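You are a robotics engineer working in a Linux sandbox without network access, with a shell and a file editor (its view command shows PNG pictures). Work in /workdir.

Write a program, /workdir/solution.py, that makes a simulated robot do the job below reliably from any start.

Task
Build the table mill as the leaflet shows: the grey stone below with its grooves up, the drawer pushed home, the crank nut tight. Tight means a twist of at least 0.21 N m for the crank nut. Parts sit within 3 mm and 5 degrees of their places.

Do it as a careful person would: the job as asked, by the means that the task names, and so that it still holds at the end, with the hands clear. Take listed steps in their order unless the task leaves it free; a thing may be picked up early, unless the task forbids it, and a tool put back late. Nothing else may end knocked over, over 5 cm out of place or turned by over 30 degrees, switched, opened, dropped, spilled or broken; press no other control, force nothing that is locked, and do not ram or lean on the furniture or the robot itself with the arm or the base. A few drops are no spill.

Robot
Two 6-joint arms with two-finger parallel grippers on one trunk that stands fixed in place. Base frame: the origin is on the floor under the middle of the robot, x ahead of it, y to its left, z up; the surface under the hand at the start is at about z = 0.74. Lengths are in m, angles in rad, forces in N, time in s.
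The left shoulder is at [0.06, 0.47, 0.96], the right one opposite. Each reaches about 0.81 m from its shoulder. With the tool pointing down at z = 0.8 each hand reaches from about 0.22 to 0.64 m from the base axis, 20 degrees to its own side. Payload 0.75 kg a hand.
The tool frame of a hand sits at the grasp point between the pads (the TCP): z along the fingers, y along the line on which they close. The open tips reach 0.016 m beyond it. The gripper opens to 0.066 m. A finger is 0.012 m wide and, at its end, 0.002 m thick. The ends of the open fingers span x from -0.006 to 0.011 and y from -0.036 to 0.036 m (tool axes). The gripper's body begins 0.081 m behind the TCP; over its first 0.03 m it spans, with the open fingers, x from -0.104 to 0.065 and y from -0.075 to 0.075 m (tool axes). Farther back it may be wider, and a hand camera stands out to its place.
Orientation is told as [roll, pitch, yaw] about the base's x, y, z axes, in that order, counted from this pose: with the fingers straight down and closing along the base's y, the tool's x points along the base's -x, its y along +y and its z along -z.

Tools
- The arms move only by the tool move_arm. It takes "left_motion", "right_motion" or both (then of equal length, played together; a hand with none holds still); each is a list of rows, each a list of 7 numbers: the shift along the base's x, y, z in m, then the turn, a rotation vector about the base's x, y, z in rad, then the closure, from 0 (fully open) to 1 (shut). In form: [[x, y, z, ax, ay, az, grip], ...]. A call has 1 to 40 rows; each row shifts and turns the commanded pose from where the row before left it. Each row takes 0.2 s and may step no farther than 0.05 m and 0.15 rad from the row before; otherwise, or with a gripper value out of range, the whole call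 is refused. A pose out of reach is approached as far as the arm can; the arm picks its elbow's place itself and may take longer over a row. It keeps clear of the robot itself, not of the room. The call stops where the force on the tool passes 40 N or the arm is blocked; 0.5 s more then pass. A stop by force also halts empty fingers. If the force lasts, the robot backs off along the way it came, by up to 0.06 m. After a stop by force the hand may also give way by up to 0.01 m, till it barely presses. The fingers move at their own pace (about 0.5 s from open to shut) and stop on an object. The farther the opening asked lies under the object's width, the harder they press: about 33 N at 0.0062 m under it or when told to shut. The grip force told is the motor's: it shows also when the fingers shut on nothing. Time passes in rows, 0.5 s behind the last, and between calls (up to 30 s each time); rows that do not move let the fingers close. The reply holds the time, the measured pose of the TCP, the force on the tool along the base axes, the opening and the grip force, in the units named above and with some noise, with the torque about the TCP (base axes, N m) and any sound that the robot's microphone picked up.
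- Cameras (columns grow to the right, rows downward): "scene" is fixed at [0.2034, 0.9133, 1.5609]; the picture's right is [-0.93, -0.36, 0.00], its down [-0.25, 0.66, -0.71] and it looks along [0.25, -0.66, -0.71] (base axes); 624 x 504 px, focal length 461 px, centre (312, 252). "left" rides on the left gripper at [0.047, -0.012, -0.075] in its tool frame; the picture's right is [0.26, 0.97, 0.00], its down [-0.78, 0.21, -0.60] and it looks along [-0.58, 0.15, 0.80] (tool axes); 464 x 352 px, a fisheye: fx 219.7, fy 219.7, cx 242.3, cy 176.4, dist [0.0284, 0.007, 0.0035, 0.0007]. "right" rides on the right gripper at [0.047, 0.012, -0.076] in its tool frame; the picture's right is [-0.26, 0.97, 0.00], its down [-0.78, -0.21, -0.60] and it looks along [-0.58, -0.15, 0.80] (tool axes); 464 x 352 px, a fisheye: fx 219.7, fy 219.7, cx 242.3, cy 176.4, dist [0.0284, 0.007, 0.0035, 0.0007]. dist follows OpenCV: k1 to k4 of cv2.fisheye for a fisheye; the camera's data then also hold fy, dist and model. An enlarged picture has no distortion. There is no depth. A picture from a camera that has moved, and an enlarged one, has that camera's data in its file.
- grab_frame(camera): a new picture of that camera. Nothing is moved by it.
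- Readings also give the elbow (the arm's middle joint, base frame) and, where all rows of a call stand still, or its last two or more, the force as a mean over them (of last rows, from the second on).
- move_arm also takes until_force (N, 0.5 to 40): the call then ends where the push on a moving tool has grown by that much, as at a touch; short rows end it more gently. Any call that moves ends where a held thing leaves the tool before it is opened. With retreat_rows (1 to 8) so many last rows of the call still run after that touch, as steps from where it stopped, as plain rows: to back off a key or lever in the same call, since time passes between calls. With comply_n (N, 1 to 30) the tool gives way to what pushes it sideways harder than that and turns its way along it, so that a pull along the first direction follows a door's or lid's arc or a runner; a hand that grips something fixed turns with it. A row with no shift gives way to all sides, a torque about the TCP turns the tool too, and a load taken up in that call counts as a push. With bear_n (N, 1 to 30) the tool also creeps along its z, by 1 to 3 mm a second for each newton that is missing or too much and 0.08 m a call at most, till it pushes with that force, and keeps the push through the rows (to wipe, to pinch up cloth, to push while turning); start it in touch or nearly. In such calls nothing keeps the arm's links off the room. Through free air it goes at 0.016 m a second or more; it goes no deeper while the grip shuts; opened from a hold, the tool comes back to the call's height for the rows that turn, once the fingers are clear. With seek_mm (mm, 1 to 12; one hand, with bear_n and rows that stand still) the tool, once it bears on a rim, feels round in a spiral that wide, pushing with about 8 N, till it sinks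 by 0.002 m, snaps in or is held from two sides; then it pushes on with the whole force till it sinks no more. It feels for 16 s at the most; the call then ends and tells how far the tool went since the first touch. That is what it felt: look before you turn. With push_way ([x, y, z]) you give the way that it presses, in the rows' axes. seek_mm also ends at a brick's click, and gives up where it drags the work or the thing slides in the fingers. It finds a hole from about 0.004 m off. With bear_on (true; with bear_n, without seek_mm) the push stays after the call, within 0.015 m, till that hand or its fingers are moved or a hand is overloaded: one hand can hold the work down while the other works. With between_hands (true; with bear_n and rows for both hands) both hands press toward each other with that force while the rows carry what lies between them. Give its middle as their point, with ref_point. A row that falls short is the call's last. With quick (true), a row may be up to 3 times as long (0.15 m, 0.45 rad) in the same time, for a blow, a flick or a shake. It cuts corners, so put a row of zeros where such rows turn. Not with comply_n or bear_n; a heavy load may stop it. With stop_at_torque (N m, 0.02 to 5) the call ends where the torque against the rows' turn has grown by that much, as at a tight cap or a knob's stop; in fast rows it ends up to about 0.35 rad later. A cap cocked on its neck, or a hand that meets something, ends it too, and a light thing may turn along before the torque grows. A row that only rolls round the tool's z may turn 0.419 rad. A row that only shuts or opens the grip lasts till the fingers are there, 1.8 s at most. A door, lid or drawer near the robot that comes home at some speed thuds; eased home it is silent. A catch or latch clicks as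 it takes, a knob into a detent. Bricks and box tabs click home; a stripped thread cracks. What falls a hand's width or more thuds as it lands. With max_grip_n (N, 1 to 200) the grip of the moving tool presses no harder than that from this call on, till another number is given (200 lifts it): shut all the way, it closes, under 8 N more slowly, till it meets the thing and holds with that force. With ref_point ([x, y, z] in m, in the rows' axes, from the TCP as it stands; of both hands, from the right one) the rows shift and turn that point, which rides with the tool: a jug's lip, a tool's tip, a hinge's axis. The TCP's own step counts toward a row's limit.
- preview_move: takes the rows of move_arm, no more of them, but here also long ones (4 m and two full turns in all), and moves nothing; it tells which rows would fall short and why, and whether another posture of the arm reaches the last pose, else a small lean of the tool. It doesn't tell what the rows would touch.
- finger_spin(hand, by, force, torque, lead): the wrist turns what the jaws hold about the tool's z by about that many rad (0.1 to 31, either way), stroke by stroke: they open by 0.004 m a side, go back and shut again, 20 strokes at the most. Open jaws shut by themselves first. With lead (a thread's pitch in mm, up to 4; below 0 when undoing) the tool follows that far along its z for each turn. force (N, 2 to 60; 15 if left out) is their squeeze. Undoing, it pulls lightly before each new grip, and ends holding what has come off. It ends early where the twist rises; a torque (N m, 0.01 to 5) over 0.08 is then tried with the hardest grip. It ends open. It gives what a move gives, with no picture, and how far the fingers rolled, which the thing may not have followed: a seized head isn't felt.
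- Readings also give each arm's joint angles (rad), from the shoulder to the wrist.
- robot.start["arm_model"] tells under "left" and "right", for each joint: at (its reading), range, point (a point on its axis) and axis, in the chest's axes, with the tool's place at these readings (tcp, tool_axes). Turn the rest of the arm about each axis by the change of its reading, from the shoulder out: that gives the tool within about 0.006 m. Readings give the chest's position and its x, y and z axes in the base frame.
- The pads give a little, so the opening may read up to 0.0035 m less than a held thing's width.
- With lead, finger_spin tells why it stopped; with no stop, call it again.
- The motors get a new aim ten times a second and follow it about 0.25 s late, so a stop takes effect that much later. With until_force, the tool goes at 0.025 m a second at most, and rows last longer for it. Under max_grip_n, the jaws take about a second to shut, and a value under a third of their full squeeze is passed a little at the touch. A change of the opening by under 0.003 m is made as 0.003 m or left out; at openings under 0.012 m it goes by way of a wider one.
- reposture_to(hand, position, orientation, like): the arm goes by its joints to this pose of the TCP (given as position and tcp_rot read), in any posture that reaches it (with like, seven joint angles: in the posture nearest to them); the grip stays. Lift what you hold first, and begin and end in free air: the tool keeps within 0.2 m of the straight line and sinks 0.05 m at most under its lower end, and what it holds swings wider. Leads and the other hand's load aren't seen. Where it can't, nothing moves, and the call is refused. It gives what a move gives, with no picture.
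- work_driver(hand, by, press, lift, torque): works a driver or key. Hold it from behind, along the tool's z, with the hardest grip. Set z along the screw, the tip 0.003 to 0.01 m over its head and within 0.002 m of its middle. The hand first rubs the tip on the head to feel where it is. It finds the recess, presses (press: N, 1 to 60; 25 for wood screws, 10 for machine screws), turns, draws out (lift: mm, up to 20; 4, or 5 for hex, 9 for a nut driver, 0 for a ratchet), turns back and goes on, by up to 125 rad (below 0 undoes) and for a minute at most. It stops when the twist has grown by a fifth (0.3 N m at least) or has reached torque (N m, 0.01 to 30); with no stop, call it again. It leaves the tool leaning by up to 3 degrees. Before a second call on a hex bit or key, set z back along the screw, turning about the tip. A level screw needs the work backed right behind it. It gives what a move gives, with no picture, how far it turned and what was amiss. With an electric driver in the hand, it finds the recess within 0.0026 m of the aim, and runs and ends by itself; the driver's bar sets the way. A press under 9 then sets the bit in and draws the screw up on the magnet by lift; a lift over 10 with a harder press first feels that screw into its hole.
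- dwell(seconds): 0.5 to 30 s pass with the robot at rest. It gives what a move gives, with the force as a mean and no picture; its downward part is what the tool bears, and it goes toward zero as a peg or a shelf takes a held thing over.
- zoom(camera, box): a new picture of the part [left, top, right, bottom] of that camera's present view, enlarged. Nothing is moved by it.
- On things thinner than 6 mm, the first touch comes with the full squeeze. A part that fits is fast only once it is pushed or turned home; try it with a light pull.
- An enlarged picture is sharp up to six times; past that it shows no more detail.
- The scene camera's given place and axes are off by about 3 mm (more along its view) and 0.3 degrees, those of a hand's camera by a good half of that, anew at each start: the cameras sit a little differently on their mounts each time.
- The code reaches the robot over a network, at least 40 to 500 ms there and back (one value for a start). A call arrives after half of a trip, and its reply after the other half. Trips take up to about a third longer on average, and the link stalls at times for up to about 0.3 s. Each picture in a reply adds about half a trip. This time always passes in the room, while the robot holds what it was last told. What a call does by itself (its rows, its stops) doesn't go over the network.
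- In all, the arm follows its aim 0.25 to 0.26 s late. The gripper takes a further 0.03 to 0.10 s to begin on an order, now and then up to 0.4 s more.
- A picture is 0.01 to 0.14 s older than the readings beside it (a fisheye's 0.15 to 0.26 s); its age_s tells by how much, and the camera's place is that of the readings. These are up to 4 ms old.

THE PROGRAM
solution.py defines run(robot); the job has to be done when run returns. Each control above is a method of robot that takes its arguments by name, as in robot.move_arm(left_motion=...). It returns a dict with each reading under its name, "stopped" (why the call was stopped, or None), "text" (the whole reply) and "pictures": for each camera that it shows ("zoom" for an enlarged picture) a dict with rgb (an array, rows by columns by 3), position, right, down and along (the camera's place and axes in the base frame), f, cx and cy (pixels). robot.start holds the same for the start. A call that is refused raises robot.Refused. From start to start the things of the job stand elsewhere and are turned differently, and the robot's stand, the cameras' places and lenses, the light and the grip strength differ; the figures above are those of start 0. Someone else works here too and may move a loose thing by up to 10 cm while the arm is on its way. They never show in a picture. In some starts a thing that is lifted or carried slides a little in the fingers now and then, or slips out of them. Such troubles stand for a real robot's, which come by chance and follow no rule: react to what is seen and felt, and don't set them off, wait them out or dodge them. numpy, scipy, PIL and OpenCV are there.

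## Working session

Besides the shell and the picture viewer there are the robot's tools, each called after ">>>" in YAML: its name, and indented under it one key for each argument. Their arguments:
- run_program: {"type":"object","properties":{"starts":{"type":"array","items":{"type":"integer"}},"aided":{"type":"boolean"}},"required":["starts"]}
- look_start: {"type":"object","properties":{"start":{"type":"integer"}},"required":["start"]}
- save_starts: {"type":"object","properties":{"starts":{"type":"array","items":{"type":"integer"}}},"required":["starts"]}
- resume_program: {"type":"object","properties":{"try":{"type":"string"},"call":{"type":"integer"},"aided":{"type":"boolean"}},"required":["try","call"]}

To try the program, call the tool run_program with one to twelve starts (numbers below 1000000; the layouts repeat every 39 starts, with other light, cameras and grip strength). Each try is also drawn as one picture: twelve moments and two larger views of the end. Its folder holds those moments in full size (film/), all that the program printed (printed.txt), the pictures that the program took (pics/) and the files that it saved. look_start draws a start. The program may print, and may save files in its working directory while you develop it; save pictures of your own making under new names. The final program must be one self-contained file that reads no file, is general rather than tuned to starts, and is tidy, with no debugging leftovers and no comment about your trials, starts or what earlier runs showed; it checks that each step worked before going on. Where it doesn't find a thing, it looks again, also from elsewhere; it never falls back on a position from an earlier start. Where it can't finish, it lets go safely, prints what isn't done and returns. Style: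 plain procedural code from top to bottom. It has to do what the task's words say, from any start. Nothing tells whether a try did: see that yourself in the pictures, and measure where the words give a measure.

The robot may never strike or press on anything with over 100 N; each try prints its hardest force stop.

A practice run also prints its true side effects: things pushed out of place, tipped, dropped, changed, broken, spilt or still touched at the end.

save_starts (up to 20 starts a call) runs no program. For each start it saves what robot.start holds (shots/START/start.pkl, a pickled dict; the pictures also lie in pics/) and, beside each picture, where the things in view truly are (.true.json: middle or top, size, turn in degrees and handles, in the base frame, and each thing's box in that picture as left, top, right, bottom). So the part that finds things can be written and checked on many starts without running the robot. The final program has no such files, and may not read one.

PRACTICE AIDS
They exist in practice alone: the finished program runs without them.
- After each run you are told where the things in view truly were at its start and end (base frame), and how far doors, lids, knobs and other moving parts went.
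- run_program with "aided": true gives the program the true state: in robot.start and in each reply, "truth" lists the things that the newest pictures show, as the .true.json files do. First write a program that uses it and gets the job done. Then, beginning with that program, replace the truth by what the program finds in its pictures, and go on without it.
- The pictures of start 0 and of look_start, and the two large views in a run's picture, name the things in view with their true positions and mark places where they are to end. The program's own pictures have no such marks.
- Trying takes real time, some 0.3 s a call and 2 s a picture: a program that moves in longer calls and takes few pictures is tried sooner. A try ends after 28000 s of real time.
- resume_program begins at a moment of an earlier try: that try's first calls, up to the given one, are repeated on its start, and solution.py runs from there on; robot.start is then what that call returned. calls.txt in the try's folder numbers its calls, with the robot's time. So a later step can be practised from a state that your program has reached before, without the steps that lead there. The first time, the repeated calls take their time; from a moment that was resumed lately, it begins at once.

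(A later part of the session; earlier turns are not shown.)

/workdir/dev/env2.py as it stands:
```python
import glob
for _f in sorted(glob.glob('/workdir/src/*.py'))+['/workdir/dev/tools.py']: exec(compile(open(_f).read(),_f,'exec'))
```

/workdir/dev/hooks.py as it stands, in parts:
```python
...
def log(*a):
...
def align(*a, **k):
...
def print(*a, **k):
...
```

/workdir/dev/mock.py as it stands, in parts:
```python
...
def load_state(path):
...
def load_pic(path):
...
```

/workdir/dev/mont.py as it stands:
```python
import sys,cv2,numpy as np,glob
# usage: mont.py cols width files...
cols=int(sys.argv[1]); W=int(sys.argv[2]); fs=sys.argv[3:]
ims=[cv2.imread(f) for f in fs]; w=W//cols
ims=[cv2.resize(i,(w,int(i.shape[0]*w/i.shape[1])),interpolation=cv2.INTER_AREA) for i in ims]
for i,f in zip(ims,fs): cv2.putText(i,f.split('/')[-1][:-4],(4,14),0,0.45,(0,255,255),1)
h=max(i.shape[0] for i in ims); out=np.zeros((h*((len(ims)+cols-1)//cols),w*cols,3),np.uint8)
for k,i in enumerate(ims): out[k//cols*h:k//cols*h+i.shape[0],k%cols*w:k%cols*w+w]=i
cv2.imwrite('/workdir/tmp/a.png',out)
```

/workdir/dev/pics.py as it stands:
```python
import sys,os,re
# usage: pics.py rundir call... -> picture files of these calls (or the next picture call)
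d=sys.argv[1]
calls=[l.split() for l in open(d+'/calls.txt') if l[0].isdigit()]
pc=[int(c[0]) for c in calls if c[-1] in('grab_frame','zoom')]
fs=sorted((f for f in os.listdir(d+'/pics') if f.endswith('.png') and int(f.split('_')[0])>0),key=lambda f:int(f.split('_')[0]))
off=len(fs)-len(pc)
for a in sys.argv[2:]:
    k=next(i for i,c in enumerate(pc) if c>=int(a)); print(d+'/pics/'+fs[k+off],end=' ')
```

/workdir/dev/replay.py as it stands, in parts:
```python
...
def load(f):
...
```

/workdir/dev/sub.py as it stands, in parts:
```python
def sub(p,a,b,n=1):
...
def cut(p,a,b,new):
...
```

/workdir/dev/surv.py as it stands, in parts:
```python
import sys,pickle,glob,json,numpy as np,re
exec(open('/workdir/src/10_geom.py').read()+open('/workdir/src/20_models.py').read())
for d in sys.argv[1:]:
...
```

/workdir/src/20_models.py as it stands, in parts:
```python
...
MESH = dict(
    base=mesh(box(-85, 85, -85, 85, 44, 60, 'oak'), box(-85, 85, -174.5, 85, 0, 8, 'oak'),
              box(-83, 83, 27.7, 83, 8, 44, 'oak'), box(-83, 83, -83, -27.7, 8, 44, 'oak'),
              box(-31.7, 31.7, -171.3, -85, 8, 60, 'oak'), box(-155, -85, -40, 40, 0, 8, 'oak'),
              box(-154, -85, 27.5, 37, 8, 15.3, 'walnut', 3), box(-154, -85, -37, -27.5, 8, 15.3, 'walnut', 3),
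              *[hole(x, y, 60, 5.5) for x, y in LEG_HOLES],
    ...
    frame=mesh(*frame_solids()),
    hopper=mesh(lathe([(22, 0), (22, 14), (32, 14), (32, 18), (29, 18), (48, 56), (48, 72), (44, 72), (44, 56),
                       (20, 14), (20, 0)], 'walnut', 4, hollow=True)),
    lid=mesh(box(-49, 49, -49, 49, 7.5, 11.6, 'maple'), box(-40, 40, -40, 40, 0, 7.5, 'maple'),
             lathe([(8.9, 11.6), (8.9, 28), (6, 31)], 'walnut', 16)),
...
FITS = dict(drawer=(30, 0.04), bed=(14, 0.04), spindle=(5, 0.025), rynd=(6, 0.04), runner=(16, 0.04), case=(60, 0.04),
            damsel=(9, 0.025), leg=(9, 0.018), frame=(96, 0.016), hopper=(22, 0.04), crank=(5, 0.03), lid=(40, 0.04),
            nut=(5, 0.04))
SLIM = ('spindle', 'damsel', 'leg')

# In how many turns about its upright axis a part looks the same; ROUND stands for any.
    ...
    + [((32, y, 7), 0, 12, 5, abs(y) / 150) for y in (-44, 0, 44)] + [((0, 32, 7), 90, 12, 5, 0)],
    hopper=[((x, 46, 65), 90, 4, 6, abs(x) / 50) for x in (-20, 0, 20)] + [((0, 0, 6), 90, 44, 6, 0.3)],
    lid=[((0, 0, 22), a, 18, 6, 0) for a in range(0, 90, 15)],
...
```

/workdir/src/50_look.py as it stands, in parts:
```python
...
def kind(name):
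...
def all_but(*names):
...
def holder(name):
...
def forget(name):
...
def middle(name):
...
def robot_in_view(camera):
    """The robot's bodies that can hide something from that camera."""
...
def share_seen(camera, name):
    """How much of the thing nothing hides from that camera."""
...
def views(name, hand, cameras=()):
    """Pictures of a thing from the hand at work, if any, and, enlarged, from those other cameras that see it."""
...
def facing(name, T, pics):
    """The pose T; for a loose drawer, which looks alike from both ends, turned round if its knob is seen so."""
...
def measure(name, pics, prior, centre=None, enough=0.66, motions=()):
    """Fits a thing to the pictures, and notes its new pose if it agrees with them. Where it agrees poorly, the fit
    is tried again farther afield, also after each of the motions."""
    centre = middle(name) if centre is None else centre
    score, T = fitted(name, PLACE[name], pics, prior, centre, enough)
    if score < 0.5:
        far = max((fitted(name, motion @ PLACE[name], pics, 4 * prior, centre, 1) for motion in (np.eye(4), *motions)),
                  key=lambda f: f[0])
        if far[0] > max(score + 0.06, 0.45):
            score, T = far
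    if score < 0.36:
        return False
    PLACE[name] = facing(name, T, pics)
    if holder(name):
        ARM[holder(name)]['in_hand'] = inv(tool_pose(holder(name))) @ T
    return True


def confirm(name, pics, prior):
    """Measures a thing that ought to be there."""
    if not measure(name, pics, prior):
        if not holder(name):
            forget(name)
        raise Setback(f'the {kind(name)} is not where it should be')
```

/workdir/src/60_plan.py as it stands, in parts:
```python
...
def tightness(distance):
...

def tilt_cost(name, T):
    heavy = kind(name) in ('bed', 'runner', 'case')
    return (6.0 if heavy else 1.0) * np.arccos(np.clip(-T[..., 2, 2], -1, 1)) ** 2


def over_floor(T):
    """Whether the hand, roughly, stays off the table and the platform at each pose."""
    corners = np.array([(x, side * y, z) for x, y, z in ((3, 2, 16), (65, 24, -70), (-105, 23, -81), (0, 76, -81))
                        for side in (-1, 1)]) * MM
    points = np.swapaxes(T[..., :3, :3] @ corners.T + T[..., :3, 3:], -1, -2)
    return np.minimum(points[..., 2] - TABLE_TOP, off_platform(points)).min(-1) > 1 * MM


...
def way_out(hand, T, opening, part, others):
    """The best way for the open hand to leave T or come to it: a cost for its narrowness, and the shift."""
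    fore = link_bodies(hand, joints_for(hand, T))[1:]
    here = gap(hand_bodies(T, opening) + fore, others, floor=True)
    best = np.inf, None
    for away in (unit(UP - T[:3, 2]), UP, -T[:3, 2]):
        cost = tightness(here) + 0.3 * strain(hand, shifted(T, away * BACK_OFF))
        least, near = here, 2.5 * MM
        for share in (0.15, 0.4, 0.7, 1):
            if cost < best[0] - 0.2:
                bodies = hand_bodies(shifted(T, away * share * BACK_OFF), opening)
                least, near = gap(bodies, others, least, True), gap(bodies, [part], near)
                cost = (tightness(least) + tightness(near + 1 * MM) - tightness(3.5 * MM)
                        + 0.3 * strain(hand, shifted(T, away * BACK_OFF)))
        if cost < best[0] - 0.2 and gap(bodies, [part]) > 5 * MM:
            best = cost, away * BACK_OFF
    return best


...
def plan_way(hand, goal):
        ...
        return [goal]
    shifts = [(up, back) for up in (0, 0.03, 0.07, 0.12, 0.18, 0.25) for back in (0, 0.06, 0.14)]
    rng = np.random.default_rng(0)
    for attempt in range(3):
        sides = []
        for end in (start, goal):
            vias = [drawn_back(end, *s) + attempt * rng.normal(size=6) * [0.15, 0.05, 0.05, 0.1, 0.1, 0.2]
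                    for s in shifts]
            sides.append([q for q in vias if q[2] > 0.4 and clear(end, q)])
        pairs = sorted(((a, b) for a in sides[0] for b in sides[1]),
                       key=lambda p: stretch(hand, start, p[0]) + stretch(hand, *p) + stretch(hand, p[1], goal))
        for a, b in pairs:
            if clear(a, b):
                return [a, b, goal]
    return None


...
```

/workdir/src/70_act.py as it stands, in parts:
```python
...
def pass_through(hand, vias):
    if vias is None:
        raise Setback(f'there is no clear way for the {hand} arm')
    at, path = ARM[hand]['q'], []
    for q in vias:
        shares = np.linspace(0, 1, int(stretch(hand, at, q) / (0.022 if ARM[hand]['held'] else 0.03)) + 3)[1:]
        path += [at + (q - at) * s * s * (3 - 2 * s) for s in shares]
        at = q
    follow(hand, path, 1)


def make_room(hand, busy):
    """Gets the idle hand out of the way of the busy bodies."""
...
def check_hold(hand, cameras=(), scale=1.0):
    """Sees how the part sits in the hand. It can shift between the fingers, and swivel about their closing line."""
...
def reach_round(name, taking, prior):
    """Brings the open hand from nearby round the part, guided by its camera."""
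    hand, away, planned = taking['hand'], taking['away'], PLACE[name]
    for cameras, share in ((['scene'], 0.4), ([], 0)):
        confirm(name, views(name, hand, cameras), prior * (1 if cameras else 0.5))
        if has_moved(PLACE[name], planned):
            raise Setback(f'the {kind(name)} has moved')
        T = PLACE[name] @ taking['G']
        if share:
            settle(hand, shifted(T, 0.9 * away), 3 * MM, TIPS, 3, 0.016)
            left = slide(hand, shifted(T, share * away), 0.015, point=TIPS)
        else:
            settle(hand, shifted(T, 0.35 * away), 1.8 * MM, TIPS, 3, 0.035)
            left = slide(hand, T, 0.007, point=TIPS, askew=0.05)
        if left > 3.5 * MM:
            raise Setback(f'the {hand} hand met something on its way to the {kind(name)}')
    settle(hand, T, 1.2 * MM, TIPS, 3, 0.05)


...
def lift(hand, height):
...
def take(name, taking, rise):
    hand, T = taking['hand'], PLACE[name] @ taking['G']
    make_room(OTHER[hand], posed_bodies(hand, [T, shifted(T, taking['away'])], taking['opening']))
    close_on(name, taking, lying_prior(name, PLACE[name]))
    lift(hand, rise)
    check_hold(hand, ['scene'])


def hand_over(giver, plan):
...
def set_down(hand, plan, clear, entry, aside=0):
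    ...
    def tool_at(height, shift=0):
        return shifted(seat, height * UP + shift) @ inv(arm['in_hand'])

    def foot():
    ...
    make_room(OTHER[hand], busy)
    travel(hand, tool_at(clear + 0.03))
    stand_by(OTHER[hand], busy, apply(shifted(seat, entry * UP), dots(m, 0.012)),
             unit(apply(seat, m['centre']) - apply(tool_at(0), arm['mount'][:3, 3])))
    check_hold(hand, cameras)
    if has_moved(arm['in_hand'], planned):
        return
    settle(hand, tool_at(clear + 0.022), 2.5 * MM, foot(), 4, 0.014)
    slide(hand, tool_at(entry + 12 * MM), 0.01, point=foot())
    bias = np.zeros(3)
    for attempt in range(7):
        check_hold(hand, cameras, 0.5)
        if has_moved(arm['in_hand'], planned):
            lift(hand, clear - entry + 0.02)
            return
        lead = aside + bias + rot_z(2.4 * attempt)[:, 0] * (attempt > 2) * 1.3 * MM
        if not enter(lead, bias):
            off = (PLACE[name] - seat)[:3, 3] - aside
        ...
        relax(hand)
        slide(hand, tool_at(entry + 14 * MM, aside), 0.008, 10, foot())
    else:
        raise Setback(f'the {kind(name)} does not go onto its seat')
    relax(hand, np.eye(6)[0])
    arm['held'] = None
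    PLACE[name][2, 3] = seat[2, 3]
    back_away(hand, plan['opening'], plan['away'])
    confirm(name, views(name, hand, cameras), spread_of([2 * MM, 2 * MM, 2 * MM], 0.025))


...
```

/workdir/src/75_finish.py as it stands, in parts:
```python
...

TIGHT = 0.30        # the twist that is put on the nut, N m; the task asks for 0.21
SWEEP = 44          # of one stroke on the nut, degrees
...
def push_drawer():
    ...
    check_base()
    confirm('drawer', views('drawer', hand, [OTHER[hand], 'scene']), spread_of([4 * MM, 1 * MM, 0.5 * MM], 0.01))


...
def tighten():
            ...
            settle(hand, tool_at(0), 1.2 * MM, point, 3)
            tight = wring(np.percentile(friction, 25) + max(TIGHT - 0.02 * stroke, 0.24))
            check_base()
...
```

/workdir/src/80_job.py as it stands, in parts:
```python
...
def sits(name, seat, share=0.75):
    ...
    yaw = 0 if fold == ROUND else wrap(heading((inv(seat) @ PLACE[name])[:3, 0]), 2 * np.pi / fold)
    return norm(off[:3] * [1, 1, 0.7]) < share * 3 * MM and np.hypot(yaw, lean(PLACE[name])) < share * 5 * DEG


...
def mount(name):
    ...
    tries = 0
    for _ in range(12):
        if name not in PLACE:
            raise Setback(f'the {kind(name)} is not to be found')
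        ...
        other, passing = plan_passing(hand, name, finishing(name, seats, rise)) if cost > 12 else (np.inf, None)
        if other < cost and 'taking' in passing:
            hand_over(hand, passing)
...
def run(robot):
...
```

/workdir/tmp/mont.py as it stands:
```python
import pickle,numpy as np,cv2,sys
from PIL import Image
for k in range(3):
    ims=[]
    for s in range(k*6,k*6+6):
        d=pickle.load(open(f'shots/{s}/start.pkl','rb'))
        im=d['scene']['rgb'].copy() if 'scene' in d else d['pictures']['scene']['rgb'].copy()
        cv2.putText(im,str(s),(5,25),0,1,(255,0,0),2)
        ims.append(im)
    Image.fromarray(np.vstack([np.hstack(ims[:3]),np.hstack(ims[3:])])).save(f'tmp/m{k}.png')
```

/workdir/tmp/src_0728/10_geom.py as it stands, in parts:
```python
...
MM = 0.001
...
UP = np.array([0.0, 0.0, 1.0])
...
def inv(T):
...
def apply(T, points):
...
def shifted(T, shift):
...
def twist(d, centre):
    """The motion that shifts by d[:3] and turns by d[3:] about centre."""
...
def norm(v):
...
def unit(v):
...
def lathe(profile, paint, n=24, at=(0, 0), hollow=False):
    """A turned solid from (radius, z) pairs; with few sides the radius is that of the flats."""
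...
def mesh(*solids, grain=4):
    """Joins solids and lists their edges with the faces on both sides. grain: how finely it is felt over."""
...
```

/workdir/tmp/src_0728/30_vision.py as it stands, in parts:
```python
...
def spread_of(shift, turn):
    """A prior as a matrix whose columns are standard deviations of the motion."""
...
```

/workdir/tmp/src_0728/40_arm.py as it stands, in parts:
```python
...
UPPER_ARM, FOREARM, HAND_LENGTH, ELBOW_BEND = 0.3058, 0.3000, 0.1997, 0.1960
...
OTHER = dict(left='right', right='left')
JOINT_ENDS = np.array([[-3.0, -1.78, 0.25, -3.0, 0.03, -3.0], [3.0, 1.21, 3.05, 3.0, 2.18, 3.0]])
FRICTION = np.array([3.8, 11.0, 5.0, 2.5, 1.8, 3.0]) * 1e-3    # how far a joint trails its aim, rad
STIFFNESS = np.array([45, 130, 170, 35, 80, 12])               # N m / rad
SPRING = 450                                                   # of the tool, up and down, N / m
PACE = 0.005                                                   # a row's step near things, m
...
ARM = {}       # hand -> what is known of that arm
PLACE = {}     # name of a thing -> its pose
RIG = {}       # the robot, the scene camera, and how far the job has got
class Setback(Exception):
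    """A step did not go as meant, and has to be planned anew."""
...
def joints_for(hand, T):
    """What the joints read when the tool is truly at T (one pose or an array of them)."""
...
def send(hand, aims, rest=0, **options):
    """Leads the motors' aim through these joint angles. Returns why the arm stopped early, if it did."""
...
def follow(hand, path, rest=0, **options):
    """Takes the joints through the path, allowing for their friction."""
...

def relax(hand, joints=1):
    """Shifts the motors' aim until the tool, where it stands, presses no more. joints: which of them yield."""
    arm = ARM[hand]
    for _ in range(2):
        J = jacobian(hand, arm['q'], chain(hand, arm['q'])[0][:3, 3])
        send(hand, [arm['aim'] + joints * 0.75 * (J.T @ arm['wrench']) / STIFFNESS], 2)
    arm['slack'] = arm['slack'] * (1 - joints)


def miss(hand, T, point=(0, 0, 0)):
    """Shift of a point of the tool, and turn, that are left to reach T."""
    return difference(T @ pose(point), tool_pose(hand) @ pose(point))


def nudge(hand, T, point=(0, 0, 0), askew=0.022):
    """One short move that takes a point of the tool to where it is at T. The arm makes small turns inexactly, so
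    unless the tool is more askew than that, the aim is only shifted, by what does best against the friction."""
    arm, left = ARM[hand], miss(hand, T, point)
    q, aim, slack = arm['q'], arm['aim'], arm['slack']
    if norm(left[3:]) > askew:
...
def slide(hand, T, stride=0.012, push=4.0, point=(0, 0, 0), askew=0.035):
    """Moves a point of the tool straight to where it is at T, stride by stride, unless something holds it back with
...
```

```bash
cd /workdir && cat > tmp/w.py <<'E'
import numpy as np,glob
np.set_printoptions(precision=0,suppress=True,linewidth=200)
for d in sorted(glob.glob('runs/037_*')):
    rows=[l.split() for l in open(d+'/joints.txt')]
    for h in ('left','right'):
        A=np.array([r[2:] for r in rows if r[0]==h and r[1]=='None'],float)
        e=(A[:,6:12]-A[:,:6])*1e3; n=len(A)
        print(d[-8:],h[0],n,'waist 10/50/90 by quarter',*[np.percentile(e[i*n//4:(i+1)*n//4,0],[10,50,90]) for i in range(4)])
E
python3 tmp/w.py
```

```text
7_start0 l 251 waist 10/50/90 by quarter [-12.   0.   8.] [-9. -1. 13.] [-8. -2.  2.] [-13.  -5.  13.]
7_start0 r 316 waist 10/50/90 by quarter [-15.   5.  18.] [ 0.  6. 14.] [ 2.  5. 10.] [-6.  0.  6.]
start100 l 264 waist 10/50/90 by quarter [-15.  -4.   4.] [-15.  -8.   2.] [-17.  -9.  -2.] [-12.  -4.   3.]
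start100 r 349 waist 10/50/90 by quarter [-15.   1.  14.] [ 1.  6. 14.] [ 1.  7. 20.] [ 4.  9. 19.]
_start11 l 215 waist 10/50/90 by quarter [-15.  -4.   7.] [-12.   0.  20.] [-16.  -5.  11.] [-14.  11.  21.]
_start11 r 62 waist 10/50/90 by quarter [ 3. 11. 15.] [ 3.  6. 13.] [-8. -4. 11.] [-17.  10.  19.]
_start14 l 281 waist 10/50/90 by quarter [-11.  -1.   7.] [-17.  -7.   5.] [-15.  -8.   1.] [-13.  -4.   7.]
_start14 r 354 waist 10/50/90 by quarter [-12.   9.  16.] [-12.   7.  14.] [ 3.  7. 13.] [-1.  5. 12.]
_start23 l 230 waist 10/50/90 by quarter [-14.  -3.  10.] [-20.   4.  23.] [-6.  3. 10.] [-9.  2.  8.]
_start23 r 219 waist 10/50/90 by quarter [-12.  13.  21.] [-4.  4. 13.] [ 2.  8. 13.] [ 2.  6. 12.]
_start26 l 242 waist 10/50/90 by quarter [-15.   3.  16.] [-15.  -7.   2.] [-11.   2.  14.] [-0.  7. 18.]
_start26 r 435 waist 10/50/90 by quarter [-10.   7.  17.] [ 2.  7. 16.] [ 0.  8. 19.] [-1.  8. 20.]
7_start3 l 245 waist 10/50/90 by quarter [-10.   6.  13.] [-5.  2. 13.] [-4.  1.  7.] [-6. -0.  8.]
7_start3 r 338 waist 10/50/90 by quarter [-12.   2.  15.] [ 2.  6. 12.] [ 3.  7. 13.] [ 3.  8. 13.]
_start31 l 348 waist 10/50/90 by quarter [-9.  3. 12.] [-12.   1.  13.] [-10.  -2.   7.] [-12.  -2.   6.]
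_start31 r 124 waist 10/50/90 by quarter [-6. 14. 24.] [-11.  12.  21.] [-13.  -4.   8.] [-11.   5.  22.]
7_start8 l 260 waist 10/50/90 by quarter [-12.  -4.   4.] [-14.  -5.   0.] [-10.  -4.   9.] [-14.  -5.  13.]
7_start8 r 465 waist 10/50/90 by quarter [-14.   1.  14.] [ 4. 12. 21.] [ 5. 17. 33.] [ 6. 14. 17.]
```

```bash
cd /workdir && cat > tmp/w.py <<'E'
import numpy as np,glob
np.set_printoptions(precision=1,suppress=True,linewidth=200)
D=[];S=[];E2=[]
for d in sorted(glob.glob('runs/037_*')):
    rows=[l.split() for l in open(d+'/joints.txt')]
    for h in ('left','right'):
        R=[r for r in rows if r[0]==h]; A=np.array([r[2:] for r in R],float); last=None
        for i in range(1,len(R)-3):
            if np.abs(A[i,:6]-A[i-1,:6]).max()>0.2: last=i
            if R[i][1]=='None' and R[i-1][1]!='None' and last:
                sag=lambda k:(A[k,6:12]-A[k,:6]-A[k,12:18])*1e3
                after=np.mean([sag(k) for k in (i+1,i+2,i+3)],0)
                D.append(after-sag(last)); E2.append(after-np.mean([sag(last+k) for k in range(3)],0)); S.append((R[i-1][1][:3],(A[i,0]-A[i-1,0])*1e3,(A[i-1,6]-A[i-1,0])*1e3-after[0],(A[i-3,6]-A[i-3,0])*1e3-after[0],(A[i-1,0]-A[i-3,0])*1e3))
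D=np.array(D);E2=np.array(E2); print(len(D),'median abs',np.median(np.abs(D),0),'90%',np.percentile(np.abs(D),90,0)); print('mean of 3',np.median(np.abs(E2),0),np.percentile(np.abs(E2),90,0))
for k in sorted({s[0] for s in S}):
    X=np.abs(np.array([s[1:] for s in S if s[0]==k])); print(k,len(X),'spring',np.percentile(X[:,0],[50,90]),'preload after relax',np.percentile(X[:,1],[50,90]),'before',np.percentile(X[:,2],[50,90]),'moved by relax',np.percentile(X[:,3],[50,90]))
E
python3 tmp/w.py
```

```text
177 median abs [2.3 6.6 5.7 3.7 4.1 5.3] 90% [ 5.8 13.2 16.9 10.  11.7 12.8]
mean of 3 [2.2 5.9 6.6 2.8 3.5 3.7] [ 5.8 12.4 14.3  7.9 10.2  9.7]
bed 19 spring [  0.3 194.9] preload after relax [0.9 3.3] before [3.8 8.7] moved by relax [0.5 1.2]
cas 8 spring [0.3 0.4] preload after relax [0.9 2.9] before [3.8 7.4] moved by relax [0.5 0.8]
cra 10 spring [ 2.3 11.2] preload after relax [11.2 15.8] before [3.8 9.7] moved by relax [1.1 3.5]
dam 8 spring [0.4 0.8] preload after relax [1.4 7.6] before [ 6.3 11.4] moved by relax [0.7 1.7]
dra 11 spring [0.1 0.7] preload after relax [2.6 4.6] before [5.4 8.7] moved by relax [0.9 5.2]
fra 16 spring [0.9 2.3] preload after relax [6.3 9.3] before [ 6.6 14.2] moved by relax [355.9 928.6]
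hop 14 spring [1.  3.3] preload after relax [4.5 8.2] before [ 4.  11.1] moved by relax [134.6 427.8]
leg 43 spring [0.5 6.6] preload after relax [ 3.9 14.3] before [3.6 8.5] moved by relax [0.7 6.1]
lid 9 spring [0.4 0.7] preload after relax [1.6 5.7] before [4.  8.1] moved by relax [0.7 2.9]
nut 6 spring [0.3 7.6] preload after relax [ 7.1 13. ] before [2.7 4.4] moved by relax [0.9 1. ]
run 12 spring [0.3 0.6] preload after relax [1.5 3.8] before [3.4 5.8] moved by relax [0.5 9.1]
ryn 12 spring [0.3 1.7] preload after relax [4.4 7.4] before [3.7 8.3] moved by relax [1.1 4.1]
spi 9 spring [0.3 2.8] preload after relax [3.  8.8] before [ 7.2 14.1] moved by relax [0.3 0.6]
```

```bash
cd /workdir && cp -r src tmp/src_0930 && cat > tmp/ed.py <<'E'
exec(open('dev/sub.py').read())
m='src/20_models.py'
cut(m,"    hopper=mesh(lathe(","    lid=mesh(","""    hopper=mesh(lathe([(22, 0), (25, 4), (25, 14), (32, 14), (32, 18), (29, 18), (48, 56), (48, 72), (44, 72),
                       (44, 56), (8, 7), (8, 0)], 'walnut', 4, hollow=True)),
""")
sub(m,"[((0, 0, 6), 90, 44, 6, 0.3)]","[((0, 0, 7), 90, 50, 6, 0.3)]")
sub(m,"hopper=(22, 0.04)","hopper=(25, 0.04)")
sub(m,"SLIM = ('spindle', 'damsel', 'leg')","SLIM = ('spindle', 'damsel', 'leg')\nHEAVY = ('bed', 'runner', 'case')")
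a='src/40_arm.py'
sub(a,"[-3.0, -1.78, 0.25,","[-3.0, -1.78, 0.45,")
sub(a,"STIFFNESS = np.array([45, 130, 170, 35, 80, 12])               # N m / rad\n","")
cut(a,"def relax(","def miss(",'''def relax(hand, joints=1):
    """Takes the motors' aim to where the tool, as it stands, presses no more. joints: which of them yield."""
    arm = ARM[hand]
    send(hand, [arm['aim'] + joints * (arm['q'] + arm['sag'] - arm['aim'])], 1)
    arm['slack'] = arm['slack'] * (1 - joints)


def within_reach(hand, T, point):
    """The pose T, tipped about this point of the tool if that is needed to keep the elbow bent."""
    centre, wrist = apply(T, [point, -HAND_LENGTH * UP])
    lever = np.cross(wrist - centre, unit(ARM[hand]['shoulder'] - wrist))
    for angle in np.arange(0, 0.25, 0.004):
        tipped = twist(np.r_[0, 0, 0, angle * unit(lever)], centre) @ T
        if joints_for(hand, tipped)[2] > 0.56:
            break
    return tipped


''')
p='src/60_plan.py'
cut(p,"def tilt_cost(","def over_floor(",'''def tilt_cost(name, T):
    return (6.0 if name in HEAVY else 1.0) * np.arccos(np.clip(-T[..., 2, 2], -1, 1)) ** 2


''')
sub(p,"""                cost = (tightness(least) + tightness(near + 1 * MM) - tightness(3.5 * MM)
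                        + 0.3""","""                cost = (tightness(least) + min(tightness(near + 1 * MM) - tightness(3.5 * MM), 10)
                        + 0.3""")
sub(p,"if q[2] > 0.4 and","if q[2] > 0.46 and")
c='src/70_act.py'
sub(c,"""    follow(hand, path, 1)

""","""    follow(hand, path, 1)
    ARM[hand]['sag'] = ARM[hand]['aim'] - ARM[hand]['q'] - ARM[hand]['slack']

""")
sub(c,"""    lift(hand, rise)
    check_hold(hand, ['scene'])
""","""    lift(hand, rise)
    if name not in HEAVY:
        check_hold(hand, ['scene'])
""")
sub(c,"""        return shifted(seat, height * UP + shift) @ inv(arm['in_hand'])
""","""        return within_reach(hand, shifted(seat, height * UP + shift) @ inv(arm['in_hand']), foot())
""")
sub(c,"""    slide(hand, tool_at(entry + 12 * MM), 0.01, point=foot())
""","""    if slide(hand, tool_at(entry + 12 * MM), 0.01, point=foot()) > 8 * MM:
        lift(hand, clear - entry + 0.02)
        raise Setback(f'something is in the way of the {kind(name)}')
""")
sub(c,"confirm(name, views(name, hand, cameras), prior * (1 if cameras else 0.5))","confirm(name, hand, cameras, prior * (1 if cameras else 0.5))")
sub(c,"confirm(name, views(name, hand, cameras), spread_of([2 * MM, 2 * MM, 2 * MM], 0.025))","confirm(name, hand, cameras, spread_of(2 * MM, 0.025))")
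l='src/50_look.py'
sub(l,"    PLACE[name] = facing(name, T, pics)\n","    PLACE[name] = facing(name, T, pics) if len(pics) > 1 else T\n")
cut(l,"def confirm(",None,'''def confirm(name, hand, cameras, prior):
    """Measures a thing that ought to be there; if those cameras don't make it out, with the others alone."""
    if not (measure(name, views(name, hand, cameras), prior)
            or measure(name, views(name, None, [OTHER[hand], 'scene']), prior)):
        if not holder(name):
            forget(name)
        raise Setback(f'the {kind(name)} is not where it should be')
''')
f='src/75_finish.py'
sub(f,"confirm('drawer', views('drawer', hand, [OTHER[hand], 'scene']), spread_of","confirm('drawer', hand, [OTHER[hand], 'scene'], spread_of")
sub(f,"TIGHT = 0.30 ","TIGHT = 0.34 ")
sub(f,"0.02 * stroke, 0.24)","0.02 * stroke, 0.26)")
j='src/80_job.py'
sub(j,"    return norm(off[:3] * [1, 1, 0.7])","    yaw *= 1.4 if name == 'crank' else 1    # the nut may drag it along a little\n    return norm(off[:3] * [1, 1, 0.7])")
sub(j,"""    for _ in range(12):
        if name not in PLACE""","""    for move in range(12):
        if name not in PLACE""")
sub(j,"""        if other < cost and 'taking' in passing:""","""        other += 1 + move
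        if other < cost and 'taking' in passing:""")
E
python3 tmp/ed.py && ./build.sh && export OMP_NUM_THREADS=1 OPENBLAS_NUM_THREADS=1 && (python3 tmp/t2.py 23 hopper; python3 tmp/t2.py 19 14 damsel; python3 tmp/t2.py 11)
```

```text
23 hopper:9.2 r51 >H23 (4s)
19 damsel:inf (26s)
14 damsel:7.2 l24
11 drawer:5.3 r8 >S[ 390 -218] | bed:11.1 l30 | spindle:2.9 l45 | rynd:5.3 l45 | runner:10.3 l38 | case:9.9 l38 | damsel:2.7 l45 | leg1:3.0 r45 | leg2:9.3 r15 >S[507 -63] (14s) | leg3:2.6 r45 | leg4:0.8 r23 | frame:5.0 r8 >H38 | hopper:4.3 r52 | crank:6.3 r38 | lid:3.0 r52 | nut:1.5 r23 | strokes r tilt 20 az 72 camz -0.34 (2s)
```

```bash
cd /workdir && export OMP_NUM_THREADS=1 OPENBLAS_NUM_THREADS=1; cat > tmp/insp.py <<'E'
exec(open('dev/mock.py').read())
import glob,re,subprocess
res={}
for d in sorted(glob.glob('runs/037_*')):
    L=open(d+'/log.txt').read().split('\n')
    for i,l in enumerate(L):
        m=re.match(r'\[(\d+) .*> (mount|tighten)',l)
        if m and 'check_base' in L[i-1]:
            load_state(f'{d}/dbg/state_{m[1]}.pkl')
            f=subprocess.run(['python3','dev/pics.py',d,m[1]],capture_output=True,text=True).stdout.split()[0]
            p=load_pic(f); p['T']=RIG['scene']['T']; p['robot']=robot_in_view('scene')
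            for n in RIG['mounted']:
                fit=align([p],[(MESH[kind(n)],PLACE[n])],all_but(n),middle(n),spread_of(1*MM,.01),0)
                res.setdefault(kind(n),[]).append((fit['score'],fit['count'],share_seen('scene',n),d[9:],m[1]))
for k,v in res.items():
    v=[x for x in v if x[1]>=30]; v.sort(); print(k,len(v),'median %.2f'%np.median([x[0] for x in v]),*['%.2f/%d/%.2f %s:%s'%x for x in v[:4]])
E
python3 tmp/insp.py
```

```text
drawer 108 median 0.61 0.47/64/0.15 start26:264 0.49/63/0.15 start26:500 0.51/64/0.15 start26:386 0.51/69/0.24 start8:388
bed 35 median 0.82 0.65/291/0.19 start23:464 0.66/279/0.20 start0:343 0.67/171/0.53 start26:264 0.68/91/0.26 start14:427
spindle 8 median 0.58 0.49/49/0.70 start26:264 0.56/50/0.57 start0:228 0.57/49/0.64 start3:225 0.57/45/0.53 start100:228
rynd 11 median 0.67 0.58/36/0.11 start26:443 0.59/228/0.87 start3:290 0.59/32/0.06 start26:500 0.60/171/0.89 start100:343
runner 10 median 0.78 0.68/381/0.80 start0:343 0.73/269/0.57 start26:443 0.74/418/0.92 start8:453 0.76/299/0.68 start3:342
case 81 median 0.72 0.53/170/0.15 start100:1189 0.54/433/0.35 start26:1359 0.57/371/0.42 start26:850 0.61/572/0.44 start26:1450
damsel 37 median 0.62 0.47/83/0.49 start26:662 0.51/51/0.52 start14:729 0.57/84/0.67 start0:842 0.57/81/0.64 start8:665
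leg 164 median 0.80 0.20/36/0.11 start100:979 0.50/101/0.75 start14:1343 0.51/97/0.75 start14:1297 0.54/116/0.79 start0:922
frame 34 median 0.77 0.59/340/0.39 start100:1189 0.65/408/0.45 start100:979 0.65/646/0.53 start0:922 0.68/680/0.56 start0:1122
hopper 26 median 0.73 0.46/312/0.70 start100:1189 0.63/163/0.23 start26:1557 0.64/300/0.55 start100:1299 0.65/220/0.31 start26:1623
crank 16 median 0.63 0.45/60/0.24 start8:1442 0.45/40/0.13 start26:1623 0.46/98/0.34 start8:1391 0.47/76/0.24 start3:1159
lid 12 median 0.79 0.61/229/0.95 start26:1557 0.69/160/0.88 start3:1111 0.70/169/0.86 start14:1343 0.72/219/0.91 start14:1297
nut 1 median 0.72 0.72/96/0.99 start100:1299
```

```bash
cd /workdir && python3 - <<'E'
import json
for s in (19,14):
    for t in json.load(open(f'shots/{s}/pics/000_scene.true.json'))['things']:
        if s==19 or 'damsel' in t['name']: print(s,t['name'],t['centre'],t['yaw'],t['tilt'],t['box'])
E
python3 dev/mont.py 2 1600 shots/19/pics/000_scene.png shots/19/pics/000_left.png
```

```text
19 flour drawer [0.348, -0.08, 0.768] -90.0 0 [386, 193, 417, 218]
19 bed stone [0.575, 0.355, 0.764] 158.0 0 [225, 289, 275, 331]
19 mill spindle [0.35, 0.52, 0.784] -90.0 0 [329, 395, 336, 413]
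19 iron rynd [0.31, 0.176, 0.759] -5.0 0 [384, 275, 406, 292]
19 runner stone [0.415, 0.335, 0.767] -90.0 0 [302, 298, 353, 347]
19 stone case [0.545, 0.495, 0.789] -90.0 0 [192, 321, 272, 407]
19 brass damsel [0.532, 0.614, 0.749] 179.0 91 [200, 418, 226, 452]
19 turned leg [0.35, -0.165, 0.817] -90.0 0 [403, 148, 414, 188]
19 turned leg [0.35, -0.215, 0.817] -90.0 0 [411, 138, 418, 177]
19 turned leg [0.35, -0.265, 0.817] -90.0 0 [414, 128, 421, 167]Traceback (most recent call last):
  File "<stdin>", line 4, in <module>
KeyError: 'box'
```

View /workdir/tmp/a.png

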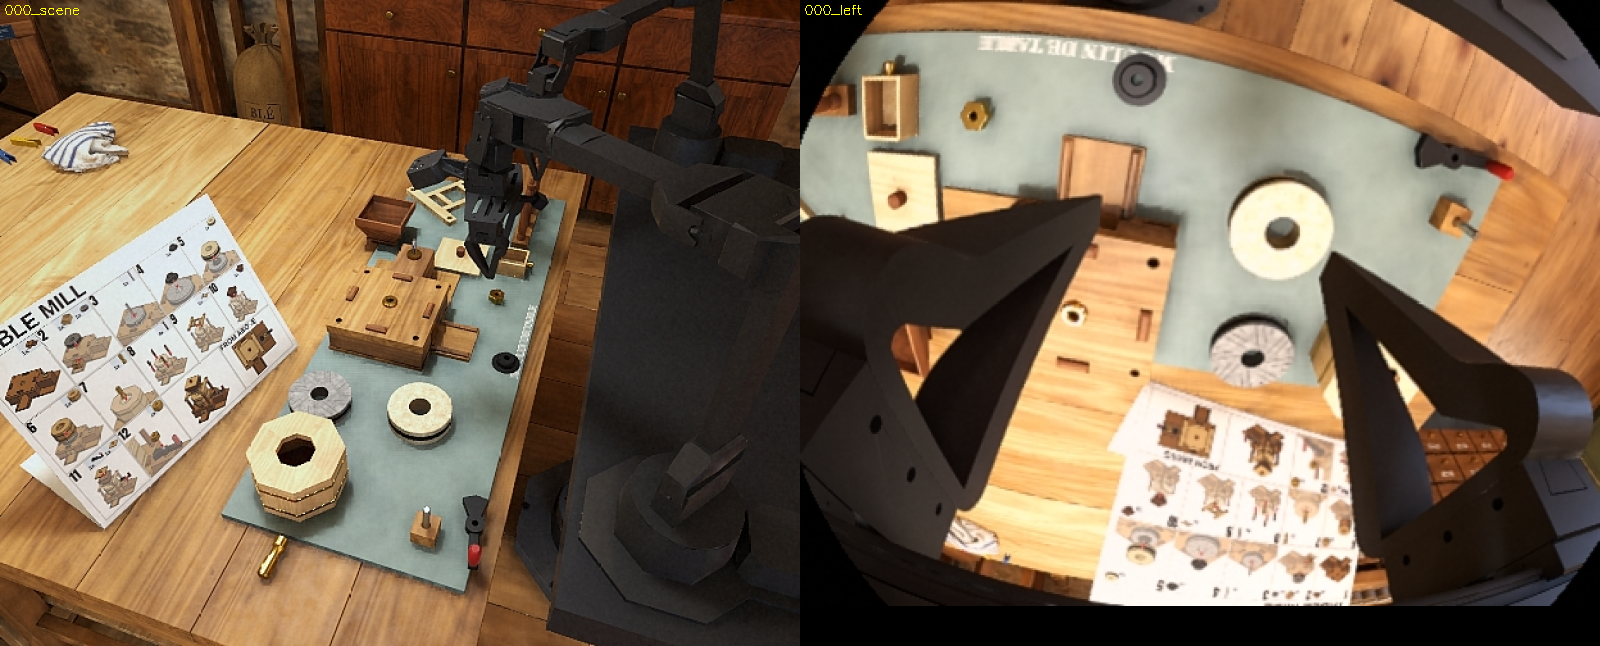

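```bash
cd /workdir; wc -l src/*.py; cat src/80_job.py
```

```text
   177 src/10_geom.py
   132 src/20_models.py
   211 src/30_vision.py
   260 src/40_arm.py
   177 src/50_look.py
   220 src/55_find.py
   437 src/60_plan.py
   256 src/70_act.py
   153 src/75_finish.py
   238 src/80_job.py
  2261 total


# ---------------------------------------------------------------- keeping track

LOOKS = [((0.34, 0.42, 0.96), 0, 0.1, 0), ((0.46, 0.44, 0.96), 0, 0.25, -1.3), ((0.50, 0.24, 0.97), -0.45, 0.45, 0),
         ((0.40, 0.12, 0.98), -1.3, 0.35, 0), ((0.33, 0.20, 0.98), -0.7, 0.0, 1.3)]


def look_round(hand):
    """Takes the hand over its half of the mat, and learns the errors of its camera and arm. Returns the pictures."""
    side, arm, pics = 1 if hand == 'left' else -1, ARM[hand], []
    for k, (p, az, tilt, roll) in enumerate(LOOKS):
        arm['grip'] = 0.0 if k % 2 == 0 else 0.5
        R = rot_z(side * az) @ rot_y(-tilt) @ TOOL_DOWN @ rot_z(side * roll)
        travel(hand, pose(np.multiply(p, [1, side, 1]), R))
        pics.append((snap(hand), arm['width'], arm['q']))
    calibrate_mount(hand, [(pic, width) for pic, width, _ in pics])
    for pic, width, q in pics:
        arm['width'] = width
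        take_reading(hand, chain(hand, q)[0])
        pic.update(T=lens_of(hand)['T'], robot=robot_in_view(hand))
        pic['sure'] = calibrate(pic)
    go_home(hand)
    return [with_areas(pic) for pic, _, _ in pics if pic['sure']]


def loose():
    return [name for name in STEPS if name in PLACE and name not in RIG['mounted'] and not holder(name)]


def review(names, pics):
    """Measures the parts anew, and forgets the places of those that the pictures don't bear out."""
    for name in names:
        near = [pic for pic in pics if shows(pic, middle(name))]
        if not measure(name, near, lying_prior(name, PLACE[name]), enough=0):
            forget(name)


def look_down(centre):
    """Pictures of that square of the table from the nearer free hand: one, or none if it can't get there."""
    hand = min(ARM, key=lambda h: norm(ARM[h]['shoulder'] - centre) + bool(ARM[h]['held']))
    T = plan_lookout(hand, grid(centre, 0.7 * TILE, 0.03), arm_bodies(OTHER[hand]), np.zeros(3), 0.9)
    vias = None if T is None or ARM[hand]['held'] else plan_way(hand, joints_for(hand, T))
    if vias is None:
        return []
    ARM[hand]['grip'] = 0.0
    pass_through(hand, vias)
    pic = snap(hand)
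    calibrate(pic)
    return [with_areas(pic)]


def search(pics):
    """Looks for the missing parts in the pictures, then square by square, also from nearby and for fallen ones."""
    doubtful = find_in(pics)
    last_seen = [RIG['lost'].get(name, middle('base')) for name in missing()]
    for centre in sorted(tile_centres(), key=lambda c: min((norm(c - p) for p in last_seen), default=0)):
        if missing():
            pics = pics + look_down(centre)
            here = [dict(pic, areas=[area for area in pic['areas'] if norm(area[0] - centre) < TILE]) for pic in pics]
            here = [pic for pic in here if pic['areas']]
            doubtful += find_in(here) + find_in(here, upright=False)
    accept(doubtful, 0.28)


def survey():
    """Finds the base and all parts, and gets to know the cameras and arms."""
    for hand, arm in ARM.items():
        choose_home(hand)
        follow(hand, np.linspace(arm['q'], joints_for(hand, arm['home']), 24)[1:])
    PLACE.clear()
    find_kit()
    tiles = scene_tiles()
    calibrate_scene(tiles)
    PLACE.update({f'leg{k + 1}': T for k, T in enumerate(leg_stands()[:4])}, spindle=PLACE['block'])
    found = find_in(tiles)
    pics = tiles + look_round('left') + look_round('right')
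    found = [judged(name, T, pics) for merit, T, name in found if merit > 0.15]
    for _, _, name in found:
        PLACE.pop(name, None)
    accept(found)
    review(loose(), pics)
    search(pics)


def take_stock():
    """Gets the hands clear, and finds out anew what they hold and where everything is."""
    for hand, arm in ARM.items():
        if arm['held'] and arm['width'] < SHUT:
            forget(arm['held'])
            arm['held'] = None
        for _ in range(4):
            if gap(load_bodies(hand, arm['q']), fixed_bodies(arm['held']), 0.02, True) < 0.015:
                lift(hand, 0.025)
        if not arm['held']:
            go_home(hand)
    find_base()
    for hand, arm in ARM.items():
        if arm['held']:
            try:
                check_hold(hand, ['scene'])
            except Setback:
                put_away(hand)
                go_home(hand)
    tiles = scene_tiles()
    review([name for name in loose() if share_seen('scene', name) > 0.5], tiles)
    search(tiles)


def all_in_place():
    """Whether the loose parts that the scene camera sees still lie where they did."""
    pics = [snap('scene', apply(PLACE['mat'], [-0.05, y, 0]), 0.27) for y in (-0.27, 0.27)]
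    for name in loose():
        near = [pic for pic in pics if pic and shows(pic, middle(name))]
        if near and share_seen('scene', name) > 0.7:
            prior = lying_prior(name, PLACE[name])
            if (fitted(name, PLACE[name], near, prior, middle(name), 0)[0] < 0.45
                    and not measure(name, views(name, None, ['scene']), prior)):
                return False
    return True


# ---------------------------------------------------------------- the job

def seat_of(name):
    return on_base(STEPS[name][0], -90 if name == 'crank' else 0)


def sits(name, seat, share=0.75):
    """Whether the part is at that seat, to this share of the 3 mm and 5 degrees that the task allows."""
    centre = MESH[kind(name)]['centre']
    off = difference(PLACE[name] @ pose(centre), seat @ pose(centre))
    fold = FOLD[kind(name)]
    yaw = 0 if fold == ROUND else wrap(heading((inv(seat) @ PLACE[name])[:3, 0]), 2 * np.pi / fold)
    yaw *= 1.4 if name == 'crank' else 1    # the nut may drag it along a little
    return norm(off[:3] * [1, 1, 0.7]) < share * 3 * MM and np.hypot(yaw, lean(PLACE[name])) < share * 5 * DEG


def is_set(name, share=0.75):
    """Whether the part has been set in its place: the drawer anywhere on its runners, the nut on its stud."""
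    if name not in PLACE or holder(name):
        return False
    off = (inv(seat_of(name)) @ PLACE[name])[:3, 3]
    if name == 'nut':
        return norm(off[:2]) < 2.5 * MM and off[2] < 3.5 * MM and lean(PLACE['nut']) < 0.1
    if name == 'drawer':
        return -0.01 < off[0] < 0.08 and sits(name, seat_of(name) @ pose([off[0], 0, 0]), 1.2)
    return sits(name, seat_of(name), share)


def bearer_offset(name, seat):
    """How far aside of the seat the tips stand over which the part has to go."""
    if name not in BEARERS:
        return 0
    things, height = BEARERS[name]
    return (np.mean([apply(PLACE[thing], height * MM * UP) for thing in things], 0) - seat[:3, 3]) * [1, 1, 0]


def mount(name):
    """Gets the part onto its seat, by way of the other hand or of a stop on the mat if need be."""
    clear, entry = np.array(STEPS[name][1:]) * MM
    if not all_in_place():
        take_stock()
    tries = 0
    for move in range(12):
        if name not in PLACE:
            raise Setback(f'the {kind(name)} is not to be found')
        seat, hand = seat_of(name), holder(name)
        seats, rise = seat @ twins(name), clear + 0.02
        if hand is None:
            if is_set(name, 0.7 + 0.1 * tries + 0.1 * RIG['whim']):
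                return
            taking = plan_fetching(name, seats, rise)[1]
            if taking is None:
                raise Setback(f'no hand can get at the {kind(name)}')
            take(name, taking, max(0.045, rise * (norm((PLACE[name] - seat)[:2, 3]) < 0.02)))
            continue
        cost, plan = plan_setting(hand, name, seats, rise)
        other, passing = plan_passing(hand, name, finishing(name, seats, rise)) if cost > 12 else (np.inf, None)
        other += 1 + move
        if other < cost and 'taking' in passing:
            hand_over(hand, passing)
        elif other < cost:
            set_down(hand, passing, *[dict(leg=15, spindle=25).get(kind(name), 5) * MM] * 2)
        elif plan:
            set_down(hand, plan, clear, entry, bearer_offset(name, seat))
            tries += not holder(name)
            check_base()
        else:
            put_away(hand)
            take_stock()
    raise Setback(f'the {kind(name)} does not come to sit right')


def fit_drawer():
    if not is_set('drawer'):
        mount('drawer')
    for tries in range(3):
        push_drawer()
        if sits('drawer', on_base(DRAWER_HOME), 0.7 + 0.1 * tries):
            return
    raise Setback('the drawer does not go home')


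def persist(step, *names):
    """Tries a step until it works, taking stock after each setback. Returns whether it did."""
    for attempt in range(9):
        RIG['whim'] = 0.5 * attempt
        try:
            if attempt and step is not survey:
                take_stock()
            step(*names)
            return True
        except (Setback, RIG['robot'].Refused) as setback:
            print(f'Trying anew: {setback}.')
    return False


def build():
    """Builds the mill in the leaflet's order. Returns what is left undone."""
    if not persist(survey):
        return list(STEPS)
    for name in STEPS:
        if not (persist(fit_drawer) if name == 'drawer' else persist(mount, name)):
            return [other for other in STEPS if other not in RIG['mounted']]
        RIG['mounted'].append(name)
    return [] if persist(tighten) else ['tightening the nut']


def run(robot):
    connect(robot)
    undone = build()
    for hand, arm in ARM.items():
        with suppress(Setback, robot.Refused):
            if arm['held']:
                put_away(hand)
            go_home(hand)
    print('Not done: ' + ', '.join(undone) + '.' if undone else 'The mill is built and its nut is tight.')
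```

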